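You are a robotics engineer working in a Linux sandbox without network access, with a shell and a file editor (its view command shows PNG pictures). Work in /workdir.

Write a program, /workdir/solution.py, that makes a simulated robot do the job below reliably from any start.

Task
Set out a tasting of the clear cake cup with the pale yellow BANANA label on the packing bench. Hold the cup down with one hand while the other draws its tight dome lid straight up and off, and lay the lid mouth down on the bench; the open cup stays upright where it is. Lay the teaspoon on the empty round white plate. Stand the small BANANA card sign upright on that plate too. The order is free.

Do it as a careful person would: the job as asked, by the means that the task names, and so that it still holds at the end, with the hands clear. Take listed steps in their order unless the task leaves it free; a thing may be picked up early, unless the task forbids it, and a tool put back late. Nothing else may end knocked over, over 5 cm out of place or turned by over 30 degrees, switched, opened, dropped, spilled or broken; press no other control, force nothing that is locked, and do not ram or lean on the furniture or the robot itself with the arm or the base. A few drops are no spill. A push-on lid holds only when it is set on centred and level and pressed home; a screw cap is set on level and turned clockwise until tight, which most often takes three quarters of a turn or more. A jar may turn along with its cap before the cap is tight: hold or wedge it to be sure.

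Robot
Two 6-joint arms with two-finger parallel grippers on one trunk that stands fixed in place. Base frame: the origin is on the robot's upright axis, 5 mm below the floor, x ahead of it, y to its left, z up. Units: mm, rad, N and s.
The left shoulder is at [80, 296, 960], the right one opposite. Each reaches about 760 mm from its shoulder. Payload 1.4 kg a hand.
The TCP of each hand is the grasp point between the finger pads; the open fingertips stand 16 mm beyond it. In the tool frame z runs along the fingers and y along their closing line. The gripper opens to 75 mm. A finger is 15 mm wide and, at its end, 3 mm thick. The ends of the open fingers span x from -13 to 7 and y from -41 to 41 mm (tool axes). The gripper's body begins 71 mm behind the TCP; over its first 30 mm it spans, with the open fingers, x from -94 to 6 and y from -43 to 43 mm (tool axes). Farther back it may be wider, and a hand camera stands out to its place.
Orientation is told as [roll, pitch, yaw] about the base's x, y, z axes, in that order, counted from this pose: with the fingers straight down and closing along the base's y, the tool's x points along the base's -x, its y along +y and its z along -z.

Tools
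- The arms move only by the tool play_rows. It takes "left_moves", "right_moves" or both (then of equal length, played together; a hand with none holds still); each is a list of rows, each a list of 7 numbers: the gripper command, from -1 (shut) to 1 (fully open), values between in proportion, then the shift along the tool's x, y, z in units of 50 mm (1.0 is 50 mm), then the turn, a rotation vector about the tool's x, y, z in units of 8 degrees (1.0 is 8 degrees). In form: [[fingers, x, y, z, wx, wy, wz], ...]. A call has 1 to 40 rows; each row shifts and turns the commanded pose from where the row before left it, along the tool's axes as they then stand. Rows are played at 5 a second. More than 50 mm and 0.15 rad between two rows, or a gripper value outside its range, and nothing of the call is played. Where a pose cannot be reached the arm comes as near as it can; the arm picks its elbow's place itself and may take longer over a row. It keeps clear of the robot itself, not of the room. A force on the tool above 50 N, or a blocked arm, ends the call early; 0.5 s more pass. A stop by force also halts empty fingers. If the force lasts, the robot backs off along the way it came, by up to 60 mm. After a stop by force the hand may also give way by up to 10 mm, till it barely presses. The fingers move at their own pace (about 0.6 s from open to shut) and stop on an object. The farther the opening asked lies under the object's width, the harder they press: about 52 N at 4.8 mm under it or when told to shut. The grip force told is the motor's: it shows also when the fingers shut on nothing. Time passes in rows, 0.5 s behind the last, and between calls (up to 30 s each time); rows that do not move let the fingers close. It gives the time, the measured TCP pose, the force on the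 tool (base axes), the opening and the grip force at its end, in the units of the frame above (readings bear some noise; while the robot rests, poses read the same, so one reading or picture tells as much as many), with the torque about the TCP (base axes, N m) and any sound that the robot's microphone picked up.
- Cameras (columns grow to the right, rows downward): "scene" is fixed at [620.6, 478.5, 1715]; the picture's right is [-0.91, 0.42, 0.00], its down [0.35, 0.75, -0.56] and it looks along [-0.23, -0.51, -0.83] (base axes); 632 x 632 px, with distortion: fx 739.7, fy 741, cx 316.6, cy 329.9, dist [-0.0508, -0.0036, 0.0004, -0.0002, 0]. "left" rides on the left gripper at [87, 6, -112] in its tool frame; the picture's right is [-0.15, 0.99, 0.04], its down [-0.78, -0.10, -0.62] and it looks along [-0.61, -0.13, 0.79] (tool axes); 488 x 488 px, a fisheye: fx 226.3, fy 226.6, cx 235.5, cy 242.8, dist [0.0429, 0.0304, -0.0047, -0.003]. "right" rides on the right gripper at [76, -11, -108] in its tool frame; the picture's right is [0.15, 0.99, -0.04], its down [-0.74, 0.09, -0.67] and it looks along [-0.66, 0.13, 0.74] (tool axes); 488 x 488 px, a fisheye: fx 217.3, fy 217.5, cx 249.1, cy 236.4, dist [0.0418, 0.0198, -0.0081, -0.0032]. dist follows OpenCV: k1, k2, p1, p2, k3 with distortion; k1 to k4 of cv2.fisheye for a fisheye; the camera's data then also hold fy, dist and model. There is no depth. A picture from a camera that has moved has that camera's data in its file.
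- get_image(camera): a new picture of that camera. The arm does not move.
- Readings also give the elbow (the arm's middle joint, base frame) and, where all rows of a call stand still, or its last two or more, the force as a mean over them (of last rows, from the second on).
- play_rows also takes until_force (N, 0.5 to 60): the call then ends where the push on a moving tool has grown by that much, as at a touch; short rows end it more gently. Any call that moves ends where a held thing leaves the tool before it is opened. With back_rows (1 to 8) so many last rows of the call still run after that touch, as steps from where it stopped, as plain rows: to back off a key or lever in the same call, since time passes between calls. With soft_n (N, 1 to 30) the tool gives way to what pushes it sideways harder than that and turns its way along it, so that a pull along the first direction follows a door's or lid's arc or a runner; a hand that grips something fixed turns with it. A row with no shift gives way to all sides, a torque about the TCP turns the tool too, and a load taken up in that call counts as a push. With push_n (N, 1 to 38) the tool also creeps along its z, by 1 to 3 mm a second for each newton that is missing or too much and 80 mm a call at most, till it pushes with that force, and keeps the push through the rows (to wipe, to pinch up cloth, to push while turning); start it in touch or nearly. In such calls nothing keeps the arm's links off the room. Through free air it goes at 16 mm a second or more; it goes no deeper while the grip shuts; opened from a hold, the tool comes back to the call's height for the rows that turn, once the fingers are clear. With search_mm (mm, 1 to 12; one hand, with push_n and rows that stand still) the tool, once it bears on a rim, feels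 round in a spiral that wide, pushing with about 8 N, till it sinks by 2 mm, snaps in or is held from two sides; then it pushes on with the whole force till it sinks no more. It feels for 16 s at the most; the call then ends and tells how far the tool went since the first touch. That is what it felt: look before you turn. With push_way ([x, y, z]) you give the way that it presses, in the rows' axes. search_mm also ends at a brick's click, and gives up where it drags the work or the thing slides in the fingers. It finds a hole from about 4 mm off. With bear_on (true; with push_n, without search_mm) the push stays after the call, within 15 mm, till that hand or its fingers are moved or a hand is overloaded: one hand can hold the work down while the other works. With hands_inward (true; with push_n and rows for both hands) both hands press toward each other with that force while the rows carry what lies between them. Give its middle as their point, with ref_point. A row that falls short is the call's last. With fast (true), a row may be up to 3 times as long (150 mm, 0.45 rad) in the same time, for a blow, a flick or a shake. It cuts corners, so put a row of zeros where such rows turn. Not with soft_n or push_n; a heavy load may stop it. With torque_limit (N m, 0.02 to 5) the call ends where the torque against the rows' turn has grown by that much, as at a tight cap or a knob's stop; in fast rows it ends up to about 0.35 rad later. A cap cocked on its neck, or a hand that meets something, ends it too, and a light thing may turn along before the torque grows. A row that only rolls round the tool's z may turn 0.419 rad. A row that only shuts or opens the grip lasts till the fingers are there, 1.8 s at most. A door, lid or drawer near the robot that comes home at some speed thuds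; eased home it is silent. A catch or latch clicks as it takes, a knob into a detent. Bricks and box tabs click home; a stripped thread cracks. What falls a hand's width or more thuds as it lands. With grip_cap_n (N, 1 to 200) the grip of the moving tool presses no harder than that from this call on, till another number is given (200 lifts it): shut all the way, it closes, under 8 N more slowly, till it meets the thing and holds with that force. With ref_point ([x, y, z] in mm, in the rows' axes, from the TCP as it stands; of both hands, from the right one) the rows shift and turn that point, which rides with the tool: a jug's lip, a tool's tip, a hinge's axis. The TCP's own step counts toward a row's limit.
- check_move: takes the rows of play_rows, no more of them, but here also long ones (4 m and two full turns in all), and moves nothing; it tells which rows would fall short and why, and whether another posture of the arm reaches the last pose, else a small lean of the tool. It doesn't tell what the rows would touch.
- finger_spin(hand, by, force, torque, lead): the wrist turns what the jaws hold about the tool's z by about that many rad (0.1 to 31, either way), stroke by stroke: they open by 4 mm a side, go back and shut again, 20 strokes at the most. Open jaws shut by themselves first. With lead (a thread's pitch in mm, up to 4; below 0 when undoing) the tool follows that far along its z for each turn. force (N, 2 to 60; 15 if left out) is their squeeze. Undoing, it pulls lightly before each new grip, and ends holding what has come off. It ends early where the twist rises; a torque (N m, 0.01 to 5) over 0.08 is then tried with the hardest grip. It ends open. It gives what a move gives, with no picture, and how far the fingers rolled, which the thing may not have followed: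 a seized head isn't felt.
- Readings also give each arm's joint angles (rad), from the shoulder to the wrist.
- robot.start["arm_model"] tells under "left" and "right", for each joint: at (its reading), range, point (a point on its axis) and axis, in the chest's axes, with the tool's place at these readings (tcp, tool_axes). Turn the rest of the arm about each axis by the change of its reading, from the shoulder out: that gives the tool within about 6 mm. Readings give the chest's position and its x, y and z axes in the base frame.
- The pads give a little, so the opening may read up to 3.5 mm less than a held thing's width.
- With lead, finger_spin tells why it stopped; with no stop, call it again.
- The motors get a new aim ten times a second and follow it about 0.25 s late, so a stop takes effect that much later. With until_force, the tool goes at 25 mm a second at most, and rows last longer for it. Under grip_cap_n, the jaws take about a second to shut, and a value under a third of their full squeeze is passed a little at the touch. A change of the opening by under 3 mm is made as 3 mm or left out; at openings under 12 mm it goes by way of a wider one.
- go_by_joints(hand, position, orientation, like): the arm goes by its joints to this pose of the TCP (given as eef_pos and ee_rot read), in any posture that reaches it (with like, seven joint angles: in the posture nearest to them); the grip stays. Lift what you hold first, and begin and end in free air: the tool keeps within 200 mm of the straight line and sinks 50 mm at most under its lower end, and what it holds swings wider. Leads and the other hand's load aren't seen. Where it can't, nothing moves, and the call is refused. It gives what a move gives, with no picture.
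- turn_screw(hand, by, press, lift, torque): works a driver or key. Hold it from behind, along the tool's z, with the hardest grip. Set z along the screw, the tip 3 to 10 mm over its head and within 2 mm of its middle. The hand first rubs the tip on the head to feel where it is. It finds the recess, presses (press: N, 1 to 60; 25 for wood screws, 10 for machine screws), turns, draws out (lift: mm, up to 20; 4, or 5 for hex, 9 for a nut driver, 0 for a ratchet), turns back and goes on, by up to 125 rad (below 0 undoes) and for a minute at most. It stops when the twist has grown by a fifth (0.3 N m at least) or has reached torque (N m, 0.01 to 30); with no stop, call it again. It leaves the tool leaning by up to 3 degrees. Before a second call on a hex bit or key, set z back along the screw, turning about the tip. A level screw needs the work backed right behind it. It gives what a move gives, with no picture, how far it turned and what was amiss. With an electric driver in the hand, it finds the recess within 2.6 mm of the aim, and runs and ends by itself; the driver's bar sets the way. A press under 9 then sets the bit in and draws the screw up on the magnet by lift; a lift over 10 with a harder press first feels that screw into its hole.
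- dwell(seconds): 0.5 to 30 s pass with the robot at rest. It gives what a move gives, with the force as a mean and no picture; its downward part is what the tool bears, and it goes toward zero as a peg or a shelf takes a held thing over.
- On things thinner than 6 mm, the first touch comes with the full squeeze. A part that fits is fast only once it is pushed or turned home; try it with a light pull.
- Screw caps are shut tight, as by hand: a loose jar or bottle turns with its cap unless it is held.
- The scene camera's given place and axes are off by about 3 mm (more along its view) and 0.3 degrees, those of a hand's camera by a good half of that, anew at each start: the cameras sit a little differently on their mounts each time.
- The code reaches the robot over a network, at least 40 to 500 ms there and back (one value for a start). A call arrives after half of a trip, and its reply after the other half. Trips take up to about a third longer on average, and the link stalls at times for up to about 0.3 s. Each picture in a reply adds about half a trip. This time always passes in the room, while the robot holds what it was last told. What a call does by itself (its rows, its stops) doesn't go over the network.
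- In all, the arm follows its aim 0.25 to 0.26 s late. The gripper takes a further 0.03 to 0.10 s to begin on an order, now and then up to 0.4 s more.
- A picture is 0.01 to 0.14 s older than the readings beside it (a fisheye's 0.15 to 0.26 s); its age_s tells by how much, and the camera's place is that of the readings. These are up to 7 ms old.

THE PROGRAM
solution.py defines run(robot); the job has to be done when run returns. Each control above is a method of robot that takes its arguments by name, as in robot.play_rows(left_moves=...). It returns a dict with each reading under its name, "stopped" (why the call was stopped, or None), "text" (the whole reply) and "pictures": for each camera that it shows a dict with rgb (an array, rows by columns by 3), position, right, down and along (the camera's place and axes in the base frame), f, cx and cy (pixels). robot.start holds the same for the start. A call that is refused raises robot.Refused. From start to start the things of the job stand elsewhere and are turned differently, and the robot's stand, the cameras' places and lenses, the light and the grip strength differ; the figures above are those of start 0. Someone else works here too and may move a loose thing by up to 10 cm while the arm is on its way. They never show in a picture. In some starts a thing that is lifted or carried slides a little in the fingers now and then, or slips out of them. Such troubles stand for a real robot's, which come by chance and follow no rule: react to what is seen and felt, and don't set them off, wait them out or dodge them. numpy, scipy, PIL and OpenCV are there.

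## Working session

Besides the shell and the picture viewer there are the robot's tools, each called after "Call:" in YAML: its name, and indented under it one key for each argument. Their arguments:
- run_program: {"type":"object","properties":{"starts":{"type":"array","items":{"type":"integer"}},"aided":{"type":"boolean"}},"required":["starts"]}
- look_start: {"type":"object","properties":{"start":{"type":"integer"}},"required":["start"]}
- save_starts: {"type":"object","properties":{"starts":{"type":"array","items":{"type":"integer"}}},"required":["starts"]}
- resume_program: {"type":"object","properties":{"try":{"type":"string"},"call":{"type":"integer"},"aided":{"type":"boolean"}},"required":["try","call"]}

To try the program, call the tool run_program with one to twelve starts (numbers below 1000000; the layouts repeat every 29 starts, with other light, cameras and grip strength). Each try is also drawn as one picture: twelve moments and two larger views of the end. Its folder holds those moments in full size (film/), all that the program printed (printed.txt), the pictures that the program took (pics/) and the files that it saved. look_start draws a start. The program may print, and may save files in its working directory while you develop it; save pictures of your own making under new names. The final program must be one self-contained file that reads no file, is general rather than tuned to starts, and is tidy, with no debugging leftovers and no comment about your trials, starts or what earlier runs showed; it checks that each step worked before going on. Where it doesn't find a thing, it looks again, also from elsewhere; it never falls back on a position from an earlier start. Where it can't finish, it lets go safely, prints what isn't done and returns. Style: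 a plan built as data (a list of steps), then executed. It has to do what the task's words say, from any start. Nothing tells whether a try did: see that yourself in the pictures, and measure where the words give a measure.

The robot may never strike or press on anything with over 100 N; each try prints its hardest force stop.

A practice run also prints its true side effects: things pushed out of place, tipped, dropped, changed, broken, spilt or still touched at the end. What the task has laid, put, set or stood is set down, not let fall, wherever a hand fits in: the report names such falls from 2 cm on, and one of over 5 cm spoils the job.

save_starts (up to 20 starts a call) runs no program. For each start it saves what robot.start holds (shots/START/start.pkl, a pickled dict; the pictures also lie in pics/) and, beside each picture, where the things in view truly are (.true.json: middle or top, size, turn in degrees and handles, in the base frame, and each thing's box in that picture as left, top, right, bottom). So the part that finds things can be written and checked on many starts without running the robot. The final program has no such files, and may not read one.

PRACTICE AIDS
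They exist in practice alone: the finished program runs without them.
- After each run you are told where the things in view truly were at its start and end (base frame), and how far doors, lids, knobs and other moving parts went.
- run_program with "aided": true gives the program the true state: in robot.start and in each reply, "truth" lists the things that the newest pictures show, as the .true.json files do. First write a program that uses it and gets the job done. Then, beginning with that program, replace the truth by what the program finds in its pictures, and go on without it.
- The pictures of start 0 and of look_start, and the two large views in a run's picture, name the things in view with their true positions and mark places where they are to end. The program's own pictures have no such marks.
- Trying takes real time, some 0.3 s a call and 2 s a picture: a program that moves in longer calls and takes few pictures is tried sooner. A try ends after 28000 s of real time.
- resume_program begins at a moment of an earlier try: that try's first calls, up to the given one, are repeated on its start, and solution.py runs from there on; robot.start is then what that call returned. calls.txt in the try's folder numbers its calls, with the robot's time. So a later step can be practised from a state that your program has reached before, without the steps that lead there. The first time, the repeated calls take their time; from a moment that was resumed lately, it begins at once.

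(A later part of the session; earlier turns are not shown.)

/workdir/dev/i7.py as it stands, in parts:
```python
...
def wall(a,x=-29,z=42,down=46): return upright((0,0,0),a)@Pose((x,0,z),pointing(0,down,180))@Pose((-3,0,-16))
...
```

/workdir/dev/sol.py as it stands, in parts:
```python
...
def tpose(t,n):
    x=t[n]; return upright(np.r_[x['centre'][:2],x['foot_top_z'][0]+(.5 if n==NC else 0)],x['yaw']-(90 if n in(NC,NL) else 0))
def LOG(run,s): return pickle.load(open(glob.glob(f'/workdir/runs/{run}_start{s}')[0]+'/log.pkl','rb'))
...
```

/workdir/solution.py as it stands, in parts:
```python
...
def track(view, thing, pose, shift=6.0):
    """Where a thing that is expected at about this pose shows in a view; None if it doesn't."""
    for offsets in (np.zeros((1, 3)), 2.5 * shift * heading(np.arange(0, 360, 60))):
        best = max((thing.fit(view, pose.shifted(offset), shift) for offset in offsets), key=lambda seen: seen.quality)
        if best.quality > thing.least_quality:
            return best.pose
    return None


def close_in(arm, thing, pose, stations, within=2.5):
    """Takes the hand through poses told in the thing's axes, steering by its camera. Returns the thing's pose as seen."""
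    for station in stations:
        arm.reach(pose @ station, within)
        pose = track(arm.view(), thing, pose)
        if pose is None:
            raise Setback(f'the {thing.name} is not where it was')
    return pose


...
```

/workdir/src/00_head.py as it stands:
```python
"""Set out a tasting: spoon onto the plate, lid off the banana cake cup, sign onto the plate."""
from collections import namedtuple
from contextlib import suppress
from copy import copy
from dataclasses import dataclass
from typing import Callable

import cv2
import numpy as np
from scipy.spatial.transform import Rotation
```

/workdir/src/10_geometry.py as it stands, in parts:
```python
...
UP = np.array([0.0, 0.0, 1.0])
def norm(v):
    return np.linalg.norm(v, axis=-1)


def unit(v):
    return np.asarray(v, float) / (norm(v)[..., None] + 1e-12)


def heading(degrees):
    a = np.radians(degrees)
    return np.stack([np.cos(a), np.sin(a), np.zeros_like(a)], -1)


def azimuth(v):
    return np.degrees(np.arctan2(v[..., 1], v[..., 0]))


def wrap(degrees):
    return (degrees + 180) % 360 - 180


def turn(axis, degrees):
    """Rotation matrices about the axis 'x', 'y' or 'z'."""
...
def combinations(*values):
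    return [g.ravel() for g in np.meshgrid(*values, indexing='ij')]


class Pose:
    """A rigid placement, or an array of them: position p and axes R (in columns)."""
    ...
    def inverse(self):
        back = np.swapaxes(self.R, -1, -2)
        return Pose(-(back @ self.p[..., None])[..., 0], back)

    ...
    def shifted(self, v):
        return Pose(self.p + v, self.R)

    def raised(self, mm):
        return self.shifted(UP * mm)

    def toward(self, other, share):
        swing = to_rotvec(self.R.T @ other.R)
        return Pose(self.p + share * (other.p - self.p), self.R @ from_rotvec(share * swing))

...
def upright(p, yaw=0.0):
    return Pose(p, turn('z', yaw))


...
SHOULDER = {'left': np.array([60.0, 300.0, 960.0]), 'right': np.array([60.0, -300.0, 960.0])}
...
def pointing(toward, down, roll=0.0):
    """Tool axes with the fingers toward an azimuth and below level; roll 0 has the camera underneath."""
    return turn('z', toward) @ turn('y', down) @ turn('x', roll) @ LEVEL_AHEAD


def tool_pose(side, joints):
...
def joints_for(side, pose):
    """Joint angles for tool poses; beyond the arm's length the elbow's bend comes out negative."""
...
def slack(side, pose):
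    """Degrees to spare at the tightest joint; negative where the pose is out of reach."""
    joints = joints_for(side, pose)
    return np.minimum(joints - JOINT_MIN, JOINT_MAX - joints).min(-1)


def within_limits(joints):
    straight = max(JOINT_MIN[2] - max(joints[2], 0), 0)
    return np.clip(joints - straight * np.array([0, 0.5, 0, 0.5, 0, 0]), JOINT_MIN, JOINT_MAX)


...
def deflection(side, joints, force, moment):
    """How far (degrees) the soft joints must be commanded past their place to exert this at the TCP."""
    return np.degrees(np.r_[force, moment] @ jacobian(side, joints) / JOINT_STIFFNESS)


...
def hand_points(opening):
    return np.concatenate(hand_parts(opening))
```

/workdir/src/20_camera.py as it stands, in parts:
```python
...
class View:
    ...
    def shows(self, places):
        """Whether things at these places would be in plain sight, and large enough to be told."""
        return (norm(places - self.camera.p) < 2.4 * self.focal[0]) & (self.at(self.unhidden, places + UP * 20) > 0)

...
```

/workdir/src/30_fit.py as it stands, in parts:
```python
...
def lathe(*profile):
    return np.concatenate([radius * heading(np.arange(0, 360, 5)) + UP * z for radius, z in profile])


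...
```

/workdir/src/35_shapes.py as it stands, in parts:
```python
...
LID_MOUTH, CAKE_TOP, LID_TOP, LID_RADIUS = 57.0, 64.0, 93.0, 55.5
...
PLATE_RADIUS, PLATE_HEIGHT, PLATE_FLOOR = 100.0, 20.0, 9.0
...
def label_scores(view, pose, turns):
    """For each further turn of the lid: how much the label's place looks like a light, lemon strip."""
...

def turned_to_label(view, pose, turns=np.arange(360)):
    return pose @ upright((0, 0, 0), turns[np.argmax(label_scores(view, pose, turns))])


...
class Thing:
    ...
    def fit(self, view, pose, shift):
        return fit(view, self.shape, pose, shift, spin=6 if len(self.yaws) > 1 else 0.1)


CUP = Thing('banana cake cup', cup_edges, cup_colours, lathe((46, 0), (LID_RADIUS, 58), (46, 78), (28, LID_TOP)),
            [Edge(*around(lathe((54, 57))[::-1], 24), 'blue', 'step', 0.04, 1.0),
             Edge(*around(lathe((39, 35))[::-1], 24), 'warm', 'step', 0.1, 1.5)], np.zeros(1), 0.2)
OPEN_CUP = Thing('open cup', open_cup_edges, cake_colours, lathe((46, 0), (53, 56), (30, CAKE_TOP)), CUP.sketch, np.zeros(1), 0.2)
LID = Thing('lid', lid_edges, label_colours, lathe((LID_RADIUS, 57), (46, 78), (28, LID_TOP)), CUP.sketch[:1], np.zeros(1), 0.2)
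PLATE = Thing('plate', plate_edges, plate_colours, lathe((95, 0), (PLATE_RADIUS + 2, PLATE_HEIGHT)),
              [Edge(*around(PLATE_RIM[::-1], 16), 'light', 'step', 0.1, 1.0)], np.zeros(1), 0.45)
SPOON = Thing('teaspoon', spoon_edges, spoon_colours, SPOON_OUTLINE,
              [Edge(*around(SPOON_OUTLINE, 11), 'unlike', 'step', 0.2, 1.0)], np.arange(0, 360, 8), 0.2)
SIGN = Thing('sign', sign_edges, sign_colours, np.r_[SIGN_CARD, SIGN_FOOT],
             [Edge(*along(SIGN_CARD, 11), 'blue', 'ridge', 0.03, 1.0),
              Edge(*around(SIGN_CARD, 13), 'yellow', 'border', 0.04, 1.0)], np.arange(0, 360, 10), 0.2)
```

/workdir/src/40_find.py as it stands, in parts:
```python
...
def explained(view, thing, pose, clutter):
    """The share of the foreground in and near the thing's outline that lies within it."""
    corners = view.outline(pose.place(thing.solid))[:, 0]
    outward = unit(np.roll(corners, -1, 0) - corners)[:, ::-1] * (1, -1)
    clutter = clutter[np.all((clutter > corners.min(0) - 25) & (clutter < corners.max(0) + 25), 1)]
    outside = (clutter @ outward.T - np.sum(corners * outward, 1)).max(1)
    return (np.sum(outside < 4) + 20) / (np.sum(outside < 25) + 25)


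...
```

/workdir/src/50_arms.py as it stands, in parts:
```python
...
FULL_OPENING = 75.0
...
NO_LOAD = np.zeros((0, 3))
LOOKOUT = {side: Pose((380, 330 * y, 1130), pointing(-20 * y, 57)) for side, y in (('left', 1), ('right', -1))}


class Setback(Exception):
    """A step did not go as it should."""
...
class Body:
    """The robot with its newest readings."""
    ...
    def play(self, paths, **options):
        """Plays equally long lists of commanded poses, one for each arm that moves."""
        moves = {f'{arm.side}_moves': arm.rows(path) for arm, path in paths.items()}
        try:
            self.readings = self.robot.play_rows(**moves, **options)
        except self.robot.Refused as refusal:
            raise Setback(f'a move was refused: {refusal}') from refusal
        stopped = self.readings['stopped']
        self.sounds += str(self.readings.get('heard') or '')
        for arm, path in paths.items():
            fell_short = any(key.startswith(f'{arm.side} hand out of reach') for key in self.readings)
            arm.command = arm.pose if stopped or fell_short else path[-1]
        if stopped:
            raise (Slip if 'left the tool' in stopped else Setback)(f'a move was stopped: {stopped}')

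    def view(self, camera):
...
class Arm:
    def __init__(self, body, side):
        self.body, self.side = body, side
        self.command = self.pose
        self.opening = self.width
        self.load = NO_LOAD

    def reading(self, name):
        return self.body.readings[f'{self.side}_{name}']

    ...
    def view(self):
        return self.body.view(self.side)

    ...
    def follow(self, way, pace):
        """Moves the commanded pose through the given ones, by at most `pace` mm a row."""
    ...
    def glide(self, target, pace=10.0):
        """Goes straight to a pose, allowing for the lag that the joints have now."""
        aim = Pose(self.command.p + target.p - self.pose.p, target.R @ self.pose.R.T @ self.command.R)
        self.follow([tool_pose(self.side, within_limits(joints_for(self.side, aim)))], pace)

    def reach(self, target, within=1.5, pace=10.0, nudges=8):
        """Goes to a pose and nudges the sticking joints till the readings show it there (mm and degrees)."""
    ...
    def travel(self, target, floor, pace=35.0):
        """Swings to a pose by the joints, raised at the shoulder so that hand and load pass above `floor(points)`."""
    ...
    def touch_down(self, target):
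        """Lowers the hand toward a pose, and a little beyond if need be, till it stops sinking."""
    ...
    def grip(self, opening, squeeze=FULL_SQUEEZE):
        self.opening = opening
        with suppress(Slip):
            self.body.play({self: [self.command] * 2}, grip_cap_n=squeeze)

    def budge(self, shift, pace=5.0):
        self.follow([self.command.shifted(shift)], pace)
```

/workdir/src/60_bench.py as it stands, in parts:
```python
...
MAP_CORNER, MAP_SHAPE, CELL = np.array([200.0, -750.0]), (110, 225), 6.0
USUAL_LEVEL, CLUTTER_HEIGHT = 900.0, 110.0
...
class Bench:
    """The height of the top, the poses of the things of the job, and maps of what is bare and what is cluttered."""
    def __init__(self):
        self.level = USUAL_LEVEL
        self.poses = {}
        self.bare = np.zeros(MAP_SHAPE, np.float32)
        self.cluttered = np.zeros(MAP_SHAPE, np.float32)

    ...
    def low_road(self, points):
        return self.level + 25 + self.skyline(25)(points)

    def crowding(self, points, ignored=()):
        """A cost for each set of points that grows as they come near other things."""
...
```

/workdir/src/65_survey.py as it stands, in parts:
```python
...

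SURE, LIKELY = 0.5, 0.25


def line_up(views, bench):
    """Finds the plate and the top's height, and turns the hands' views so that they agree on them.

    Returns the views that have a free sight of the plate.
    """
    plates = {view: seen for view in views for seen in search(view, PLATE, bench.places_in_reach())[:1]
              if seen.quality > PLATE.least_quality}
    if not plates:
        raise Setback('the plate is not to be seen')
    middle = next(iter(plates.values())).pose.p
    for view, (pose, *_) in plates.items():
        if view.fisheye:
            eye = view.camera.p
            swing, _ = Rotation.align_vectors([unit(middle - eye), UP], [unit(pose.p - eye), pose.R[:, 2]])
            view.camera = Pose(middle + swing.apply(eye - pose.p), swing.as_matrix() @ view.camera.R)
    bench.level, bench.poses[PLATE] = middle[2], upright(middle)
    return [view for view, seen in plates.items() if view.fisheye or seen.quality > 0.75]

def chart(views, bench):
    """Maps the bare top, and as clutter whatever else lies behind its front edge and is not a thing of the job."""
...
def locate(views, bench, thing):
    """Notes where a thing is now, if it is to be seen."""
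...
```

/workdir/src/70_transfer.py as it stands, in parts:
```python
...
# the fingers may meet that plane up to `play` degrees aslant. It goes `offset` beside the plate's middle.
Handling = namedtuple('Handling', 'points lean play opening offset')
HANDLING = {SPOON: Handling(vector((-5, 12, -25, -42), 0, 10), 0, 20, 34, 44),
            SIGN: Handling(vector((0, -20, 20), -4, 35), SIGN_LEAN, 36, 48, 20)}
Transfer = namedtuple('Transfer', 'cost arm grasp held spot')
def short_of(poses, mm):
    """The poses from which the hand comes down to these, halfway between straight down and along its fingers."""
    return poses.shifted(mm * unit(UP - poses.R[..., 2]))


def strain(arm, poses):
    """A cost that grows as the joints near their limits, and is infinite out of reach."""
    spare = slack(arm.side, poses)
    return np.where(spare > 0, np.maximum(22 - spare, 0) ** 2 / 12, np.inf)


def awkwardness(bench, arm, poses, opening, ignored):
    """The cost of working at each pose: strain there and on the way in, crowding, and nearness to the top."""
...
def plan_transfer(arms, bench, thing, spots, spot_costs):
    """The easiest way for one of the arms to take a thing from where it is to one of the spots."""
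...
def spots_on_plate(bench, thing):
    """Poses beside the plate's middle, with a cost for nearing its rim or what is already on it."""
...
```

View /workdir/dev/z.png

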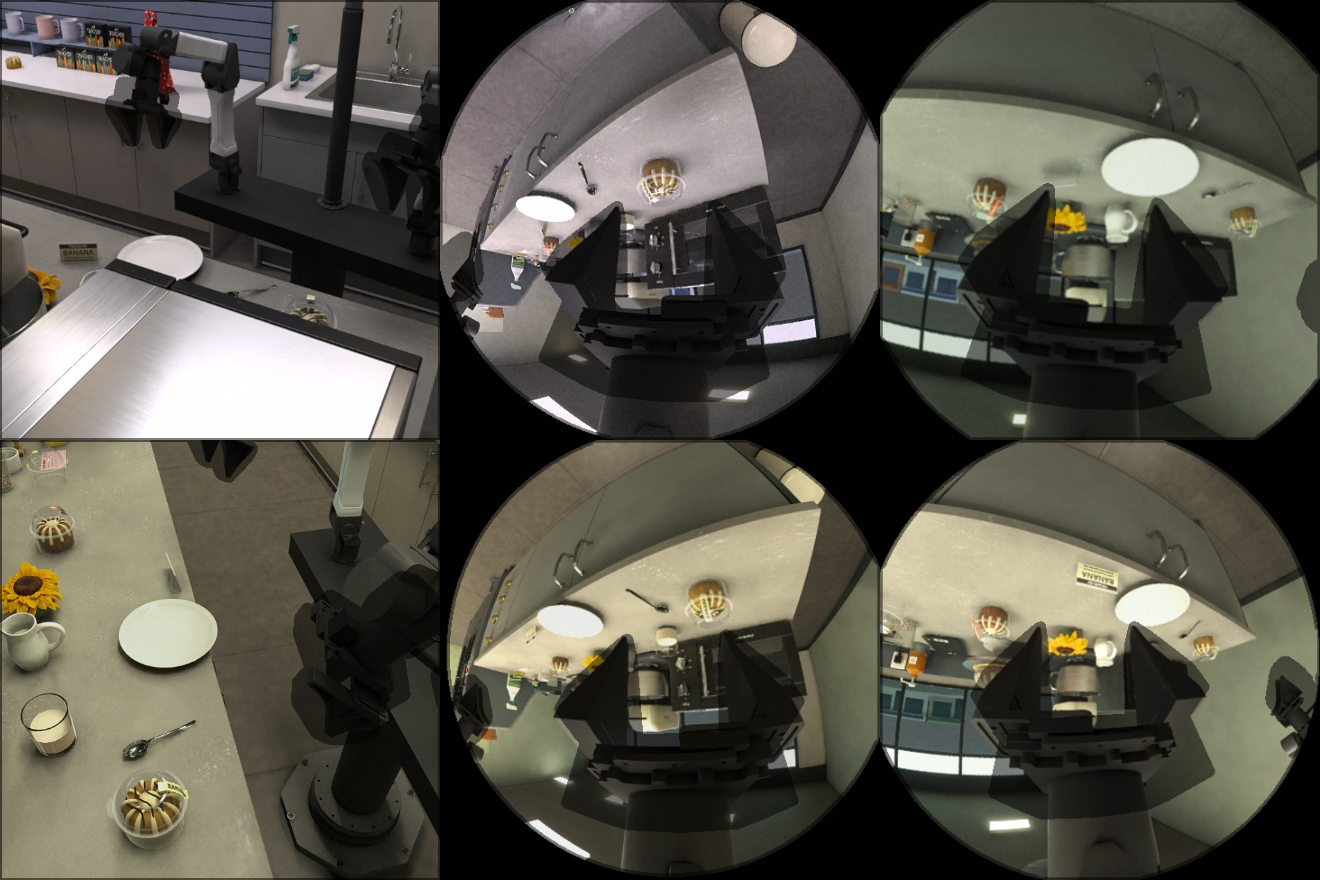

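```bash
cd /workdir && python3 - <<'EOF'
import re
def edit(p,*pairs):
    s=open(p).read()
    for a,b in pairs:
        assert a in s,(p,a); s=s.replace(a,b)
    open(p,'w').write(s)
edit('src/40_find.py',('(np.sum(outside < 4) + 20) / (np.sum(outside < 25) + 25)','(np.sum(outside < 4) + 20) / (np.sum(outside < 25) + 20)'))
edit('src/50_arms.py',("LOOKOUT = {side: Pose((380, 330 * y, 1130), pointing(-20 * y, 57)) for side, y in (('left', 1), ('right', -1))}\n",""),
 ("        self.load = NO_LOAD\n","        self.load = NO_LOAD  # points on what it carries, in tool axes\n        self.loaded_at = None\n"),
 ("""        if stopped:
            raise""","""            if stopped and 'left the tool' in stopped and f'({arm.side} hand)' in stopped:
                arm.load = NO_LOAD
        if stopped:
            raise"""))
edit('src/65_survey.py',('''SURE, LIKELY = 0.5, 0.25
''','''SURE, LIKELY = 0.5, 0.25
# For the left and the right hand: where they wait out of the scene camera's way, and from where they look.
PARKED = Pose((380, 330, 1130), pointing(-20, 57)), Pose((380, -330, 1130), pointing(20, 57))
LOOKOUTS = [(Pose((465, 170, 1075), pointing(-15, 64)), Pose((445, -270, 1075), pointing(15, 64))),
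            (Pose((520, 290, 1090), pointing(-35, 68)), Pose((500, -170, 1090), pointing(-15, 68))),
            (Pose((430, 90, 1060), pointing(10, 60)), Pose((480, -400, 1060), pointing(45, 64)))]
Survey = namedtuple('Survey', 'views lined_up')


def look_around(body, bench, lookouts):
    for arm, pose in zip(body.arms, PARKED):
        arm.opening = FULL_OPENING
        arm.travel(pose, bench.high_road)
    views = [body.view('scene')]
    for arm, pose, parked in zip(body.arms, lookouts, PARKED):
        arm.travel(pose, bench.high_road)
        views.append(arm.view())
        arm.travel(parked, bench.high_road)
    return views
'''),("Survey = namedtuple('Survey', 'views lined_up')\n",""))
open('src/65_survey.py','a').write('''

def survey(body, bench, lookouts):
    """Brings what is known of the bench up to date."""
    views = look_around(body, bench, lookouts)
    unblocked = line_up(views, bench)
    for thing in (*((OPEN_CUP, LID) if bench.lid_is_off else (CUP,)), SPOON, SIGN):
        locate(views, bench, thing)
    for thing in bench.poses.keys() & {CUP, LID}:
        bench.poses[thing] = turned_to_label(views, thing, bench.poses[thing])
    chart(unblocked, bench)
''')
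edit('src/60_bench.py',("        self.poses = {}\n","        self.poses = {}\n        self.lid_is_off = False\n"))
edit('src/35_shapes.py',('''def turned_to_label(view, pose, turns=np.arange(360)):
    return pose @ upright((0, 0, 0), turns[np.argmax(label_scores(view, pose, turns))])
''','''def turned_to_label(views, thing, pose):
    turns = np.arange(360)
    scores = sum(label_scores(view, thing.fit(view, pose, 6).pose, turns) for view in views if view.shows(pose.p))
    return pose @ upright((0, 0, 0), turns[np.argmax(scores)])
'''))
edit('src/70_transfer.py',("'points lean play opening offset')","'points lean play opening thinnest offset')"),("20, 34, 44)","20, 34, 2.5, 44)"),("36, 48, 20)","36, 48, 1.2, 20)"))
open('src/70_transfer.py','a').write('''

def bare_places(bench, thing, radius):
    """Places on the top for a thing of this radius, with a cost for want of room."""
    room = cv2.distanceTransform(bench.bare.astype(np.uint8), cv2.DIST_L2, 5)[::3, ::3] * CELL
    places, room = bench.places[::3, ::3][room > radius], room[room > radius]
    nearby = places[:, None] + lathe((radius + 15, 0), (radius / 2, 0))[::4]
    return places, np.maximum(radius + 40 - room, 0) ** 2 / 10 + bench.crowding(nearby, [thing])


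def spots_on_the_way(bench, thing):
    """Poses on the top, between the arms, at which one hand can leave a thing for the other."""
    places, costs = bare_places(bench, thing, 55)
    costs += np.max([norm(places - shoulder) for shoulder in SHOULDER.values()], 0)
    place, yaw = combinations(np.argsort(costs)[:12], np.arange(0, 360, 20))
    return upright(places[place], yaw), (costs[place] - costs.min(initial=np.inf)) / 3
''')
EOF
cat > src/75_handle.py <<'EOF'


# ---------------------------------------------------------------- taking and setting down

def track(view, thing, pose, shift=6.0):
    """Where a thing that is expected at about this pose shows in a view; None if it doesn't."""
    for offsets in (np.zeros((1, 3)), 2.5 * shift * heading(np.arange(0, 360, 60))):
        best = max((thing.fit(view, pose.shifted(offset), shift) for offset in offsets), key=lambda seen: seen.quality)
        if best.quality > thing.least_quality:
            return best.pose
    return None


def close_in(arm, thing, pose, stations, within=2.5):
    """Takes the hand through poses told in the thing's axes, steering by its camera. Returns the thing's pose as seen."""
    for station in stations:
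        arm.reach(pose @ station, within)
        pose = track(arm.view(), thing, pose)
        if pose is None:
            raise Setback(f'the {thing.name} is not where it was')
    return pose


def take(bench, thing, plan):
    arm, pose, how = plan.arm, bench.poses[thing], HANDLING[thing]
    arm.opening = how.opening
    arm.travel(pose @ short_of(plan.grasp, 65), bench.high_road)
    pose = close_in(arm, thing, pose, [short_of(plan.grasp, 65), short_of(plan.grasp, 35)])
    if thing is SPOON:
        arm.reach(pose @ plan.grasp.raised(10))
        arm.touch_down(pose @ plan.grasp)
    else:
        arm.reach(pose @ plan.grasp, within=2.5)
    arm.grip(0)
    if arm.width < how.thinnest:
        raise Setback(f'the fingers missed the {thing.name}')
    del bench.poses[thing]
    arm.load, arm.loaded_at = plan.held.inverse().place(thing.solid), arm.pose
    arm.follow([arm.command.raised(30)], 10)


def release(arm):
    arm.load = NO_LOAD
    arm.grip(min(arm.width + 22, FULL_OPENING))
    arm.follow([short_of(arm.command, 75)], 10)


def set_down(bench, thing, plan):
    arm, plate = plan.arm, bench.poses[PLATE]
    final = plate.inverse() @ plan.spot @ plan.held
    arm.travel(plate @ final.raised(35), bench.low_road, pace=20)
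    plate = close_in(arm, PLATE, plate, [final.raised(35), final.raised(20)])
    arm.reach(plate @ final.raised(14))
    arm.touch_down(plate @ final)
    bench.poses[thing] = plan.spot
    release(arm)


def put_on_plate(thing, body, bench):
    """Where no hand reaches both the thing and the plate, it is first brought to where the other hand can take it."""
    plan = plan_transfer(body.arms, bench, thing, *spots_on_plate(bench, thing))
    if plan.cost > 150:
        halfway = plan_transfer(body.arms, bench, thing, *spots_on_the_way(bench, thing))
        plan = halfway if halfway.cost + 120 < plan.cost else plan
    if np.isinf(plan.cost):
        raise Setback(f'no hand can take the {thing.name}')
    take(bench, thing, plan)
    set_down(bench, thing, plan)


def let_go(body, bench):
    """Puts back what a hand still carries, and takes both hands up and away."""
    for arm in reversed(body.arms):
        with suppress(Setback):
            if len(arm.load):
                arm.travel(arm.loaded_at.raised(30), bench.low_road, pace=20)
                arm.reach(arm.loaded_at.raised(15))
                arm.touch_down(arm.loaded_at)
        with suppress(Setback):
            if arm.pose.p[2] < bench.level + CLUTTER_HEIGHT + 30:
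                release(arm)
EOF
cat > src/80_lid.py <<'EOF'


# ---------------------------------------------------------------- opening the cup

# The cup and its lid are wider than the hands open. Both have ten flats, one of them under the label. The left hand
# pinches the lid at the edge of its crown, and the right hand's fingertips bear down on a flat of the cup's wall.
CORNERS = np.arange(18, 360, 36)
CROWN_HEIGHT, CROWN_WIDTH = 91.5, 54.5
Opening = namedtuple('Opening', 'cost turn pinch hold')


def crown_grip(way, down):
    return upright((0, 0, 0), way) @ Pose((7, 0, CROWN_HEIGHT), pointing(0, down)) @ Pose((-5, 0, -16))


def wall_hold(way, down):
    return upright((0, 0, 0), way) @ Pose((-48, 0, 45), pointing(0, down, -90)) @ Pose((3, 0, -16))


def way_of(pose):
    return unit(pose.R[..., 2] * (1, 1, 0))


def backed(pose, back, up=0.0):
    return pose.shifted(UP * up - way_of(pose) * np.asarray(back)[..., None])


def shortfall(arm, poses):
    """By how many mm the hand has to stay back from each pose; infinite if the cup would have to leave its place."""
    backs = np.arange(0, 43, 2.0)
    reached = slack(arm.side, backed(Pose(poses.p[..., None, :], poses.R[..., None, :, :]), backs)) > 6
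    return np.where(reached, backs, np.inf).min(-1)


def pinch_costs(bench, arm, poses, thing):
    return strain(arm, poses) + 0.5 * bench.crowding(poses.place(hand_points(FULL_OPENING)), [thing])


def plan_opening(body, bench):
    """The two hands' poses, in the cup's axes, for which the cup has to be turned and nudged the least."""
    corner, down, turns = combinations(CORNERS, (9, 16), np.arange(-15, 16, 3))
    cups = bench.poses[CUP] @ upright((0, 0, 0), turns)
    pinches, holds = crown_grip(corner, 20), wall_hold(corner + 90, down)
    costs = pinch_costs(bench, body.left, cups @ pinches, CUP) + np.abs(turns) / 2 + 6 * (turns != 0)
    costs += shortfall(body.right, cups @ holds) ** 1.2 + (16 - down) / 2
    costs += np.abs(joints_for('right', cups @ holds)[:, 4] - 7) / 5
    costs += 0.3 * bench.crowding((cups @ holds).raised(-15).place(hand_points(0)), [CUP])
    best = np.argmin(costs)
    if np.isinf(costs[best]):
        raise Setback('the two hands cannot both reach the cup')
    return Opening(costs[best], upright((0, 0, 0), turns[best]), pinches[best], holds[best])


def pinch_crown(bench, arm, thing, pinch):
    """The fingers start low on the dome and ride up to the crown's edge. Returns the pose as this hand sees it."""
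    pose = bench.poses[thing]
    arm.opening = FULL_OPENING
    arm.travel(pose @ backed(pinch, 45, 35), bench.low_road)
    pose = close_in(arm, thing, pose, [backed(pinch, 45, 35)])
    for depth in (5, 7.5, 3.5):
        pose = close_in(arm, thing, pose, [backed(pinch, 5, 9)])
        arm.reach(pose @ pinch.raised(-depth), within=1.2, nudges=5)
        arm.grip(CROWN_WIDTH - 5, 3)
        arm.budge(-8 * UP)
        w = arm.width
        arm.grip(CROWN_WIDTH - 8)
        say('  crown', arm.side, w, arm.width, arm.reading('grip_force'))
        if arm.width > CROWN_WIDTH - 2.5:
            return pose
        arm.grip(FULL_OPENING)
    raise Setback('the fingers find no hold on the lid')


def take_hold(body, bench, plan):
    """Brings the left hand onto the lid and the right hand onto the cup's wall."""
    puller, holder = body.arms
    cup, hold = bench.poses[CUP] @ plan.turn, plan.hold

    def within_reach():
        return backed(hold, min(shortfall(holder, cup @ hold), 44))

    holder.opening = 0
    holder.travel(cup @ backed(within_reach(), 50, 35), bench.low_road)
    cup = close_in(holder, CUP, cup, [backed(within_reach(), 50, 35)])
    lid = pinch_crown(bench, puller, CUP, plan.pinch)
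    if plan.turn.yaw:
        puller.reach(Pose(lid.p) @ plan.turn @ Pose(-lid.p) @ puller.pose, within=3, pace=4, nudges=3)
    cup = close_in(holder, CUP, cup, [backed(within_reach(), 20)], within=1.5)
    holder.reach(cup @ backed(within_reach(), 1), within=1.5, nudges=4)
    puller.glide(puller.pose.shifted(cup.R @ (within_reach().p - hold.p) * (1, 1, 0)), pace=4)
    say('  hold', (cup @ hold).inverse().place(holder.pose.p))


def pull_apart(body):
    """Draws the lid up and the cup down ever harder, while the hands lean on each other for friction."""
    puller, holder = body.arms
    at_rest = {arm: joints_for(arm.side, arm.command) for arm in body.arms}
    ahead, height = way_of(holder.pose), puller.pose.p[2]
    lever = holder.pose.place((-3, 0, 16)) - puller.pose.place((5, 0, 10))
    l0, r0 = puller.pose, holder.pose

    def exert(lean, pull, rows):
        drawing = pull * UP - lean * ahead
        loads = {puller: (drawing, np.cross(lever, drawing)), holder: (lean * ahead - 0.7 * pull * UP, np.zeros(3))}
        aims = {arm: tool_pose(arm.side, within_limits(joints + deflection(arm.side, joints, *loads[arm])))
                for arm, joints in at_rest.items()}
        with suppress(Slip):
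            body.play({arm: [arm.command.toward(aim, (k + 1) / rows) for k in range(rows)] for arm, aim in aims.items()})

    def apart():
        return puller.pose.p[2] - holder.pose.p[2]

    lean, pull, body.sounds = 3.5, 0, ''
    exert(lean, pull, 6)
    while lean < 28 and puller.pose.p[2] < height + 22 and 'pop' not in body.sounds:
        before = apart()
        exert(lean, pull, 2)
        if pull % 3 == 0 or apart() > before + 1.8 or body.sounds: say('   ', lean, pull, '%.1f' % (apart() - before), 'L', puller.pose.p - l0.p, 'R', holder.pose.p - r0.p, puller.width, body.sounds)
        lean, pull = lean + 0.5, pull + 0.5 * (apart() < before + 1.8)
    if 'pop' not in body.sounds:
        exert(0, 0, 20)
        raise Setback('the lid did not come off')


def open_cup(body, bench):
    puller, holder = body.arms
    plan, spot = plan_opening(body, bench), spot_for_lid(bench, puller, bench.poses[CUP].p)
    take_hold(body, bench, plan)
    lid_on, clear = puller.pose, {puller: puller.command.raised(55), holder: backed(holder.command, 30, 20)}
    pull_apart(body)
    bench.lid_is_off, bench.poses[OPEN_CUP] = True, bench.poses.pop(CUP)
    puller.load, puller.loaded_at = plan.pinch.inverse().place(LID.solid[::6]), lid_on
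    body.play({arm: [arm.command.toward(aim, (k + 1) / 8) for k in range(8)] for arm, aim in clear.items()})
    holder.follow([backed(holder.command, 50, 60)], 15)
    holder.travel(PARKED[1], bench.low_road)
    lay_lid(bench, puller, spot)


def spot_for_lid(bench, arm, near):
    """The lid's pose on a bare place, turned the way that the hand should come."""
    places, costs = bare_places(bench, LID, LID_RADIUS)
    ways = azimuth(places - SHOULDER[arm.side])[:, None] + np.arange(-45, 46, 15)
    spots = upright(places[:, None] - UP * LID_MOUTH, ways)
    costs = (costs + norm(places - near) / 6)[:, None] + awkwardness(bench, arm, spots @ crown_grip(0, 31), FULL_OPENING, [LID])
    if not np.isfinite(costs).any():
        raise Setback('there is no bare place for the lid within reach')
    return spots[np.unravel_index(np.argmin(costs), costs.shape)]


def lay_lid(bench, arm, spot):
    """The lid's far edge lands first; under a light grip it then swings level."""
    final = spot @ crown_grip(0, 31)
    arm.travel(final.raised(45), lambda points: bench.low_road(points) - 12, pace=15)
    arm.reach(final.raised(35), within=4, nudges=3)
    arm.touch_down(final)
    arm.grip(CROWN_WIDTH - 8, 6)
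    arm.budge(-6 * UP)
    arm.budge(14 * UP)
    arm.load, bench.poses[LID] = NO_LOAD, spot
    arm.grip(FULL_OPENING)
    arm.follow([arm.command.raised(30), backed(arm.command, 30, 80)], 10)
EOF
cat > src/90_plan.py <<'EOF'


# ---------------------------------------------------------------- the plan

Step = namedtuple('Step', 'text needs action is_done')
ATTEMPTS = 5


def is_on_plate(thing, bench):
    return thing in bench.poses and norm((bench.poses[thing].p - bench.poses[PLATE].p)[:2]) < 0.7 * PLATE_RADIUS


def is_open(bench):
    return {OPEN_CUP, LID} <= bench.poses.keys()


PLAN = [
    Step('lay the teaspoon on the plate', SPOON, partial(put_on_plate, SPOON), partial(is_on_plate, SPOON)),
    Step('draw the lid off the banana cake cup and lay it on the bench', CUP, open_cup, is_open),
    Step('stand the sign on the plate', SIGN, partial(put_on_plate, SIGN), partial(is_on_plate, SIGN)),
]


def look_for(step, body, bench):
    """Surveys, from further lookouts if need be, till the step shows as done or the thing that it needs is found."""
    for lookouts in LOOKOUTS:
        with suppress(Setback):
            survey(body, bench, lookouts)
            if step.is_done(bench) or step.needs in bench.poses:
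                return
    raise Setback(f'the {step.needs.name if PLATE in bench.poses else PLATE.name} is not to be seen')


def run(robot):
    body, bench = Body(robot), Bench()
    for arm in body.arms:
        arm.follow([arm.command.raised(max(bench.level + CLUTTER_HEIGHT - arm.pose.p[2], 0))], 35)
    for step in PLAN:
        try:
            if step.needs not in bench.poses:
                look_for(step, body, bench)
            for _ in range(ATTEMPTS):
                if step.is_done(bench):
                    break
                try:
                    step.action(body, bench)
                except Setback as setback:
                    print(f'While trying to {step.text}: {setback}.')
                    let_go(body, bench)
                look_for(step, body, bench)
        except Setback as setback:
            print(f'Cannot {step.text}: {setback}.')
    for step in PLAN:
        print(f'{"Done" if step.is_done(bench) else "NOT done"}: {step.text}.')
EOF
sed -i 's/^from typing import Callable/from functools import partial\nfrom typing import Callable/' src/00_head.py
cp dev/dbg.py dev/dbg_old.py
cat > dev/dbg.py <<'EOF'


# ---- DEV ONLY
import pickle, time
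np.set_printoptions(precision=1, suppress=True, linewidth=200)
NC,NL,NS,NP,NG='banana cake cup','banana dome lid','teaspoon','side plate','banana sign'
NAME={CUP:NC,OPEN_CUP:NC,LID:NL,SPOON:NS,PLATE:NP,SIGN:NG}
_print=print
def say(*a):
    with open('dbg.txt','a') as f: _print(*a,file=f)
def print(*a): say('>>',*a)
SPY=[]
class Spy:
    def __init__(s, robot):
        s.r=robot; s.start=robot.start; s.Refused=robot.Refused; s.log=[]; s.truth={}; s.tag=''; s.n=0; s.moves=[]
        s.take(robot.start); SPY.append(s)
    def take(s,d):
        if 'left_eef_pos' in d: s.last={k:v for k,v in d.items() if k not in('pictures','arm_model')}
        for t in d.get('truth',[]): s.truth[t['name']]=t
        return d
    def play_rows(s,**k):
        s.n+=1; d=s.take(s.r.play_rows(**k)); s.moves.append((s.n,k,s.last))
        if d['stopped'] or d.get('heard') not in(None,'pop'): say('   !',s.n,str(d['stopped'])[:90],d.get('heard'))
        return d
    def get_image(s,camera):
        s.n+=1; d=s.take(s.r.get_image(camera=camera)); s.log.append(dict(tag=s.tag,n=s.n,cam=camera,pic=d['pictures'][camera],read=s.last,truth=dict(s.truth))); return d
    def pose(s,n):
        x=s.truth[n]; return upright(np.r_[x['centre'][:2],x['foot_top_z'][0]+(.5 if n==NC else -57 if n==NL else 0)],x['yaw']-(90 if n in(NC,NL) else 0))
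    def tell(s,*names):
        return ' | '.join(f"{n.split()[-1]} {np.int32(s.truth[n]['centre'])} y{s.truth[n]['yaw']:.0f} t{s.truth[n]['tilt']}" for n in names if n in s.truth)
    def save(s): pickle.dump(s.log,open('log.pkl','wb')); pickle.dump(s.moves,open('moves.pkl','wb'))
def hook(name,before=None,after=None,tag=True):
    f=globals()[name]
    def g(*a,**k):
        if tag: SPY[0].tag=name
        if before: before(*a,**k)
        r=f(*a,**k)
        if after: after(r,*a,**k)
        return r
    globals()[name]=g
def _surveyed(r,body,bench,*a):
    s=SPY[0]; o=[]
    for th,p in bench.poses.items():
        t=s.pose(NAME[th]) if NAME[th] in s.truth else Pose()
        o.append('%s %d,%d'%(th.name.split()[-1][-5:],*(p.p-t.p)[:2].round())+(' z%d'%(p.p-t.p)[2] if th is PLATE else '' if th is OPEN_CUP else ' y%d'%wrap(p.yaw-t.yaw)))
    s.log[-1]['bench']={th.name:(p.p,p.R) for th,p in bench.poses.items()}
    say('survey',s.n,'; '.join(o))
def _dn(p): return -np.degrees(np.arcsin(p.R[2,2]))
hook('survey',after=_surveyed)
hook('track',after=lambda r,view,thing,pose,*a,**k:SPY[0].log[-1].setdefault('tracks',[]).append((thing.name,(pose.p,pose.R),None if r is None else (r.p,r.R))),tag=False)
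hook('take',before=lambda bench,th,plan:say('take',SPY[0].n,th.name,plan.arm.side,'cost %.0f dn %.0f'%(plan.cost,_dn(plan.grasp)),'spot',plan.spot.p.round(),plan.spot.yaw.round()))
hook('set_down',before=lambda bench,th,plan:say('  w',plan.arm.width))
def _rel(arm):
    if SPY[0].truth: arm.view(); say('  release',SPY[0].n,arm.width,SPY[0].tell(NS,NG))
hook('release',before=_rel,tag=False)
hook('take_hold',before=lambda body,bench,plan:say('open',SPY[0].n,'cost %.0f turn %.0f hold %.0f/%.0f'%(plan.cost,plan.turn.yaw,azimuth(way_of(bench.poses[CUP]@plan.hold)),_dn(plan.hold)),SPY[0].tell(NC)))
hook('pull_apart',before=lambda *a:say('  pull',SPY[0].n,SPY[0].tell(NC)))
hook('lay_lid',before=lambda bench,arm,spot:say('  lay',SPY[0].n,spot.p.round(),spot.yaw.round(),arm.width))
_run=run
def run(robot):
    spy=Spy(robot)
    try: _run(spy); say('END',spy.tell(NC,NL,NS,NG,NP))
    finally: spy.save()
EOF
echo > dev/none.py; bash dev/mk.sh none.py; sed -i 's/(.5 if n==NC else 0)/(.5 if n==NC else -57 if n==NL else 0)/' dev/sol.py
```

```text
1414 solution.py
```

Call:
run_program:
  starts: [7,6,10,3]
  aided: true

```text
start 7: the program ran to its end; ended at 615 s after 400 calls; force stops 1, the hardest at 50 N; side effects: cup banana was pushed out of place; cup banana was moved or tipped; picture: runs/040_start7/film.png
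truly, at the start (base frame, mm): banana cake cup middle [511.0, 146.0, 938.0], turned -79.0 degrees; teaspoon middle [409.0, 35.0, 917.0], turned 135.0 degrees; side plate middle [460.0, -155.0, 920.0], turned 89.0 degrees; banana sign middle [514.0, -306.0, 935.0], turned -132.0 degrees; banana dome lid middle [511.0, 146.0, 984.0], turned -79.0 degrees; small banana cake middle [511.0, 146.0, 944.0], turned -51.0 degrees; carrot dome lid middle [595.0, -594.0, 984.0], turned -57.0 degrees; small carrot cake middle [595.0, -594.0, 944.0], turned -130.0 degrees; carrot cake cup middle [595.0, -594.0, 938.0], turned -57.0 degrees
truly, at the end (base frame, mm): banana cake cup middle [700.0, 139.0, 938.0], turned -164.0 degrees; teaspoon middle [421.0, -153.0, 926.0], turned -88.0 degrees; side plate middle [459.0, -154.0, 920.0], turned 88.0 degrees; banana sign middle [486.0, -156.0, 941.0], turned 119.0 degrees; spare silk sunflower middle [682.0, -376.0, 960.0], turned 89.0 degrees; cream jug middle [648.0, -198.0, 960.0], turned -138.0 degrees; bud pot middle [679.0, -376.0, 936.0], turned 89.0 degrees; carrot dome lid middle [595.0, -594.0, 984.0], turned -57.0 degrees; small carrot cake middle [595.0, -594.0, 944.0], turned -130.0 degrees; carrot cake cup middle [595.0, -594.0, 938.0], turned -57.0 degrees; banana dome lid middle [700.0, 139.0, 984.0], turned -163.0 degrees; microwave door middle [768.0, 214.0, 1051.0], turned to -0.0 degrees (shut 0.0, open 100.0); small banana cake middle [701.0, 139.0, 944.0], turned -138.0 degrees; glass of glaze middle [668.0, -82.0, 952.0], turned 67.0 degrees
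truly, parts that move: microwave door turns from 0 (shut) to 100 (open) degrees: 0 at the start, 0 to 0 on the way, -0 at the end; microwave power dial turns from 0 (shut) to 180 (open) degrees: 180 at the start, 180 to 180 on the way, 180 at the end; microwave timer dial turns from 0 (shut) to 300 (open) degrees: 0 at the start, 0 to 0 on the way, 0 at the end; left bench cupboard door turns from 0 (shut) to 108 (open) degrees: 0 at the start, 0 to 0 on the way, 0 at the end; microwave turntable turns from 0 (shut) to 90 (open) degrees: 0 at the start, 0 to 0 on the way, 0 at the end; stand mixer beater turns from 0 (shut) to 180 (open) degrees: 0 at the start, 0 to 0 on the way, 0 at the end

start 6: the program ran to its end; ended at 484 s after 253 calls; force stops 0; side effects: spoon on the floor; cake plate broken; picture: runs/040_start6/film.png
truly, at the start (base frame, mm): banana cake cup middle [592.0, 240.0, 934.0], turned -69.0 degrees; teaspoon middle [525.0, 67.0, 913.0], turned -30.0 degrees; side plate middle [549.0, -160.0, 916.0], turned 89.0 degrees; banana sign middle [641.0, -328.0, 931.0], turned 128.0 degrees; small banana cake middle [592.0, 240.0, 940.0], turned -41.0 degrees; banana dome lid middle [592.0, 240.0, 981.0], turned -69.0 degrees; cream jug middle [747.0, -124.0, 956.0], turned 164.0 degrees; right bench cupboard door middle [529.0, -414.0, 516.0], turned to 0.0 degrees (shut 0.0, open 108.0); carrot cake cup middle [785.0, -490.0, 934.0], turned -132.0 degrees; small carrot cake middle [785.0, -490.0, 940.0], turned 155.0 degrees; bud pot middle [831.0, -279.0, 932.0], turned 97.0 degrees; spare silk sunflower middle [834.0, -278.0, 957.0], turned 97.0 degrees; left bench cupboard door middle [461.0, 148.0, 516.0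], turned to 0.0 degrees (shut 0.0, open 108.0); carrot dome lid middle [785.0, -490.0, 981.0], turned -132.0 degrees
truly, at the end (base frame, mm): banana cake cup middle [592.0, 240.0, 934.0], turned -69.0 degrees; teaspoon middle [481.0, -562.0, 14.0], turned 108.0 degrees; side plate middle [-21578.0, 136133.0, -59984.0], turned -106.0 degrees; banana sign middle [641.0, -328.0, 931.0], turned 128.0 degrees; banana dome lid middle [592.0, 240.0, 981.0], turned -69.0 degrees; small banana cake middle [592.0, 240.0, 940.0], turned -41.0 degrees; carrot dome lid middle [785.0, -490.0, 981.0], turned -132.0 degrees; cream jug middle [747.0, -124.0, 956.0], turned 164.0 degrees; small carrot cake middle [785.0, -490.0, 940.0], turned 155.0 degrees; carrot cake cup middle [785.0, -490.0, 934.0], turned -132.0 degrees; spare silk sunflower middle [834.0, -278.0, 957.0], turned 97.0 degrees; bud pot middle [831.0, -279.0, 932.0], turned 97.0 degrees
truly, parts that move: right bench cupboard door turns from 0 (shut) to 108 (open) degrees: 0 at the start, 0 to 0 on the way, 0 at the end; left bench cupboard door turns from 0 (shut) to 108 (open) degrees: 0 at the start, 0 to 0 on the way, 0 at the end; microwave power dial turns from 0 (shut) to 180 (open) degrees: 180 at the start, 180 to 180 on the way, 180 at the end; microwave timer dial turns from 0 (shut) to 300 (open) degrees: 0 at the start, 0 to 0 on the way, 0 at the end; microwave door turns from 0 (shut) to 100 (open) degrees: 0 at the start, 0 to 0 on the way, 0 at the end; stand mixer beater turns from 0 (shut) to 180 (open) degrees: 0 at the start, 0 to 0 on the way, 0 at the end

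start 10: the program ran to its end; ended at 460 s after 235 calls; force stops 0; side effects: cup banana was pushed out of place; cup banana was moved or tipped; picture: runs/040_start10/film.png
truly, at the start (base frame, mm): banana cake cup middle [530.0, 148.0, 929.0], turned -81.0 degrees; teaspoon middle [442.0, 79.0, 908.0], turned 84.0 degrees; side plate middle [515.0, -150.0, 911.0], turned -45.0 degrees; banana sign middle [538.0, -318.0, 926.0], turned -108.0 degrees; small banana cake middle [530.0, 148.0, 935.0], turned -53.0 degrees; banana dome lid middle [530.0, 148.0, 976.0], turned -81.0 degrees; cream jug middle [700.0, -248.0, 951.0], turned 178.0 degrees; right bench cupboard door middle [433.0, -496.0, 511.0], turned to 0.0 degrees (shut 0.0, open 108.0)
truly, at the end (base frame, mm): banana cake cup middle [555.0, 193.0, 929.0], turned -95.0 degrees; teaspoon middle [539.0, -175.0, 917.0], turned 34.0 degrees; side plate middle [515.0, -150.0, 911.0], turned -45.0 degrees; banana sign middle [538.0, -318.0, 926.0], turned -108.0 degrees; small banana cake middle [554.0, 192.0, 935.0], turned -66.0 degrees; banana dome lid middle [652.0, 269.0, 919.0], turned -123.0 degrees; cream jug middle [700.0, -248.0, 951.0], turned 178.0 degrees; spare silk sunflower middle [749.0, -389.0, 952.0], turned 92.0 degrees; bud pot middle [746.0, -389.0, 927.0], turned 92.0 degrees; carrot dome lid middle [681.0, -618.0, 976.0], turned -85.0 degrees
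truly, parts that move: right bench cupboard door turns from 0 (shut) to 108 (open) degrees: 0 at the start, 0 to 0 on the way, 0 at the end; microwave door turns from 0 (shut) to 100 (open) degrees: 0 at the start, 0 to 0 on the way, 0 at the end; microwave power dial turns from 0 (shut) to 180 (open) degrees: 180 at the start, 180 to 180 on the way, 180 at the end; microwave timer dial turns from 0 (shut) to 300 (open) degrees: 0 at the start, 0 to 0 on the way, 0 at the end; left bench cupboard door turns from 0 (shut) to 108 (open) degrees: 0 at the start, 0 to 0 on the way, 0 at the end

start 3: the program ran to its end; ended at 673 s after 421 calls; force stops 1, the hardest at 50 N; side effects: none; picture: runs/040_start3/film.png
truly, at the start (base frame, mm): banana cake cup middle [537.0, 323.0, 937.0], turned -76.0 degrees; teaspoon middle [521.0, 182.0, 916.0], turned -145.0 degrees; side plate middle [511.0, -54.0, 919.0], turned 92.0 degrees; banana sign middle [503.0, -332.0, 933.0], turned 92.0 degrees; small banana cake middle [537.0, 323.0, 943.0], turned -48.0 degrees; banana dome lid middle [537.0, 323.0, 983.0], turned -76.0 degrees; left bench cupboard door middle [414.0, 216.0, 519.0], turned to 0.0 degrees (shut 0.0, open 108.0); right bench cupboard door middle [455.0, -349.0, 519.0], turned to 0.0 degrees (shut 0.0, open 108.0); glass of glaze middle [670.0, 105.0, 951.0], turned 122.0 degrees
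truly, at the end (base frame, mm): banana cake cup middle [549.0, 313.0, 937.0], turned -75.0 degrees; teaspoon middle [525.0, -20.0, 924.0], turned 167.0 degrees; side plate middle [513.0, -53.0, 919.0], turned 91.0 degrees; banana sign middle [507.0, -73.0, 939.0], turned 162.0 degrees; small banana cake middle [549.0, 312.0, 943.0], turned -48.0 degrees; banana dome lid middle [528.0, 209.0, 927.0], turned -26.0 degrees; glass of glaze middle [670.0, 105.0, 951.0], turned 122.0 degrees; spare silk sunflower middle [766.0, -229.0, 960.0], turned 94.0 degrees; microwave door middle [804.0, 366.0, 1050.0], turned to 0.0 degrees (shut 0.0, open 100.0); carrot dome lid middle [789.0, -415.0, 983.0], turned -35.0 degrees; bud pot middle [763.0, -229.0, 935.0], turned 94.0 degrees
truly, parts that move: left bench cupboard door turns from 0 (shut) to 108 (open) degrees: 0 at the start, 0 to 0 on the way, 0 at the end; right bench cupboard door turns from 0 (shut) to 108 (open) degrees: 0 at the start, 0 to 0 on the way, 0 at the end; microwave door turns from 0 (shut) to 100 (open) degrees: 0 at the start, 0 to 0 on the way, 0 at the end; microwave power dial turns from 0 (shut) to 180 (open) degrees: 180 at the start, 180 to 180 on the way, 180 at the end; microwave timer dial turns from 0 (shut) to 300 (open) degrees: 0 at the start, 0 to 0 on the way, 0 at the end; microwave turntable turns from 0 (shut) to 90 (open) degrees: 0 at the start, 0 to 0 on the way, 0 at the end
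```

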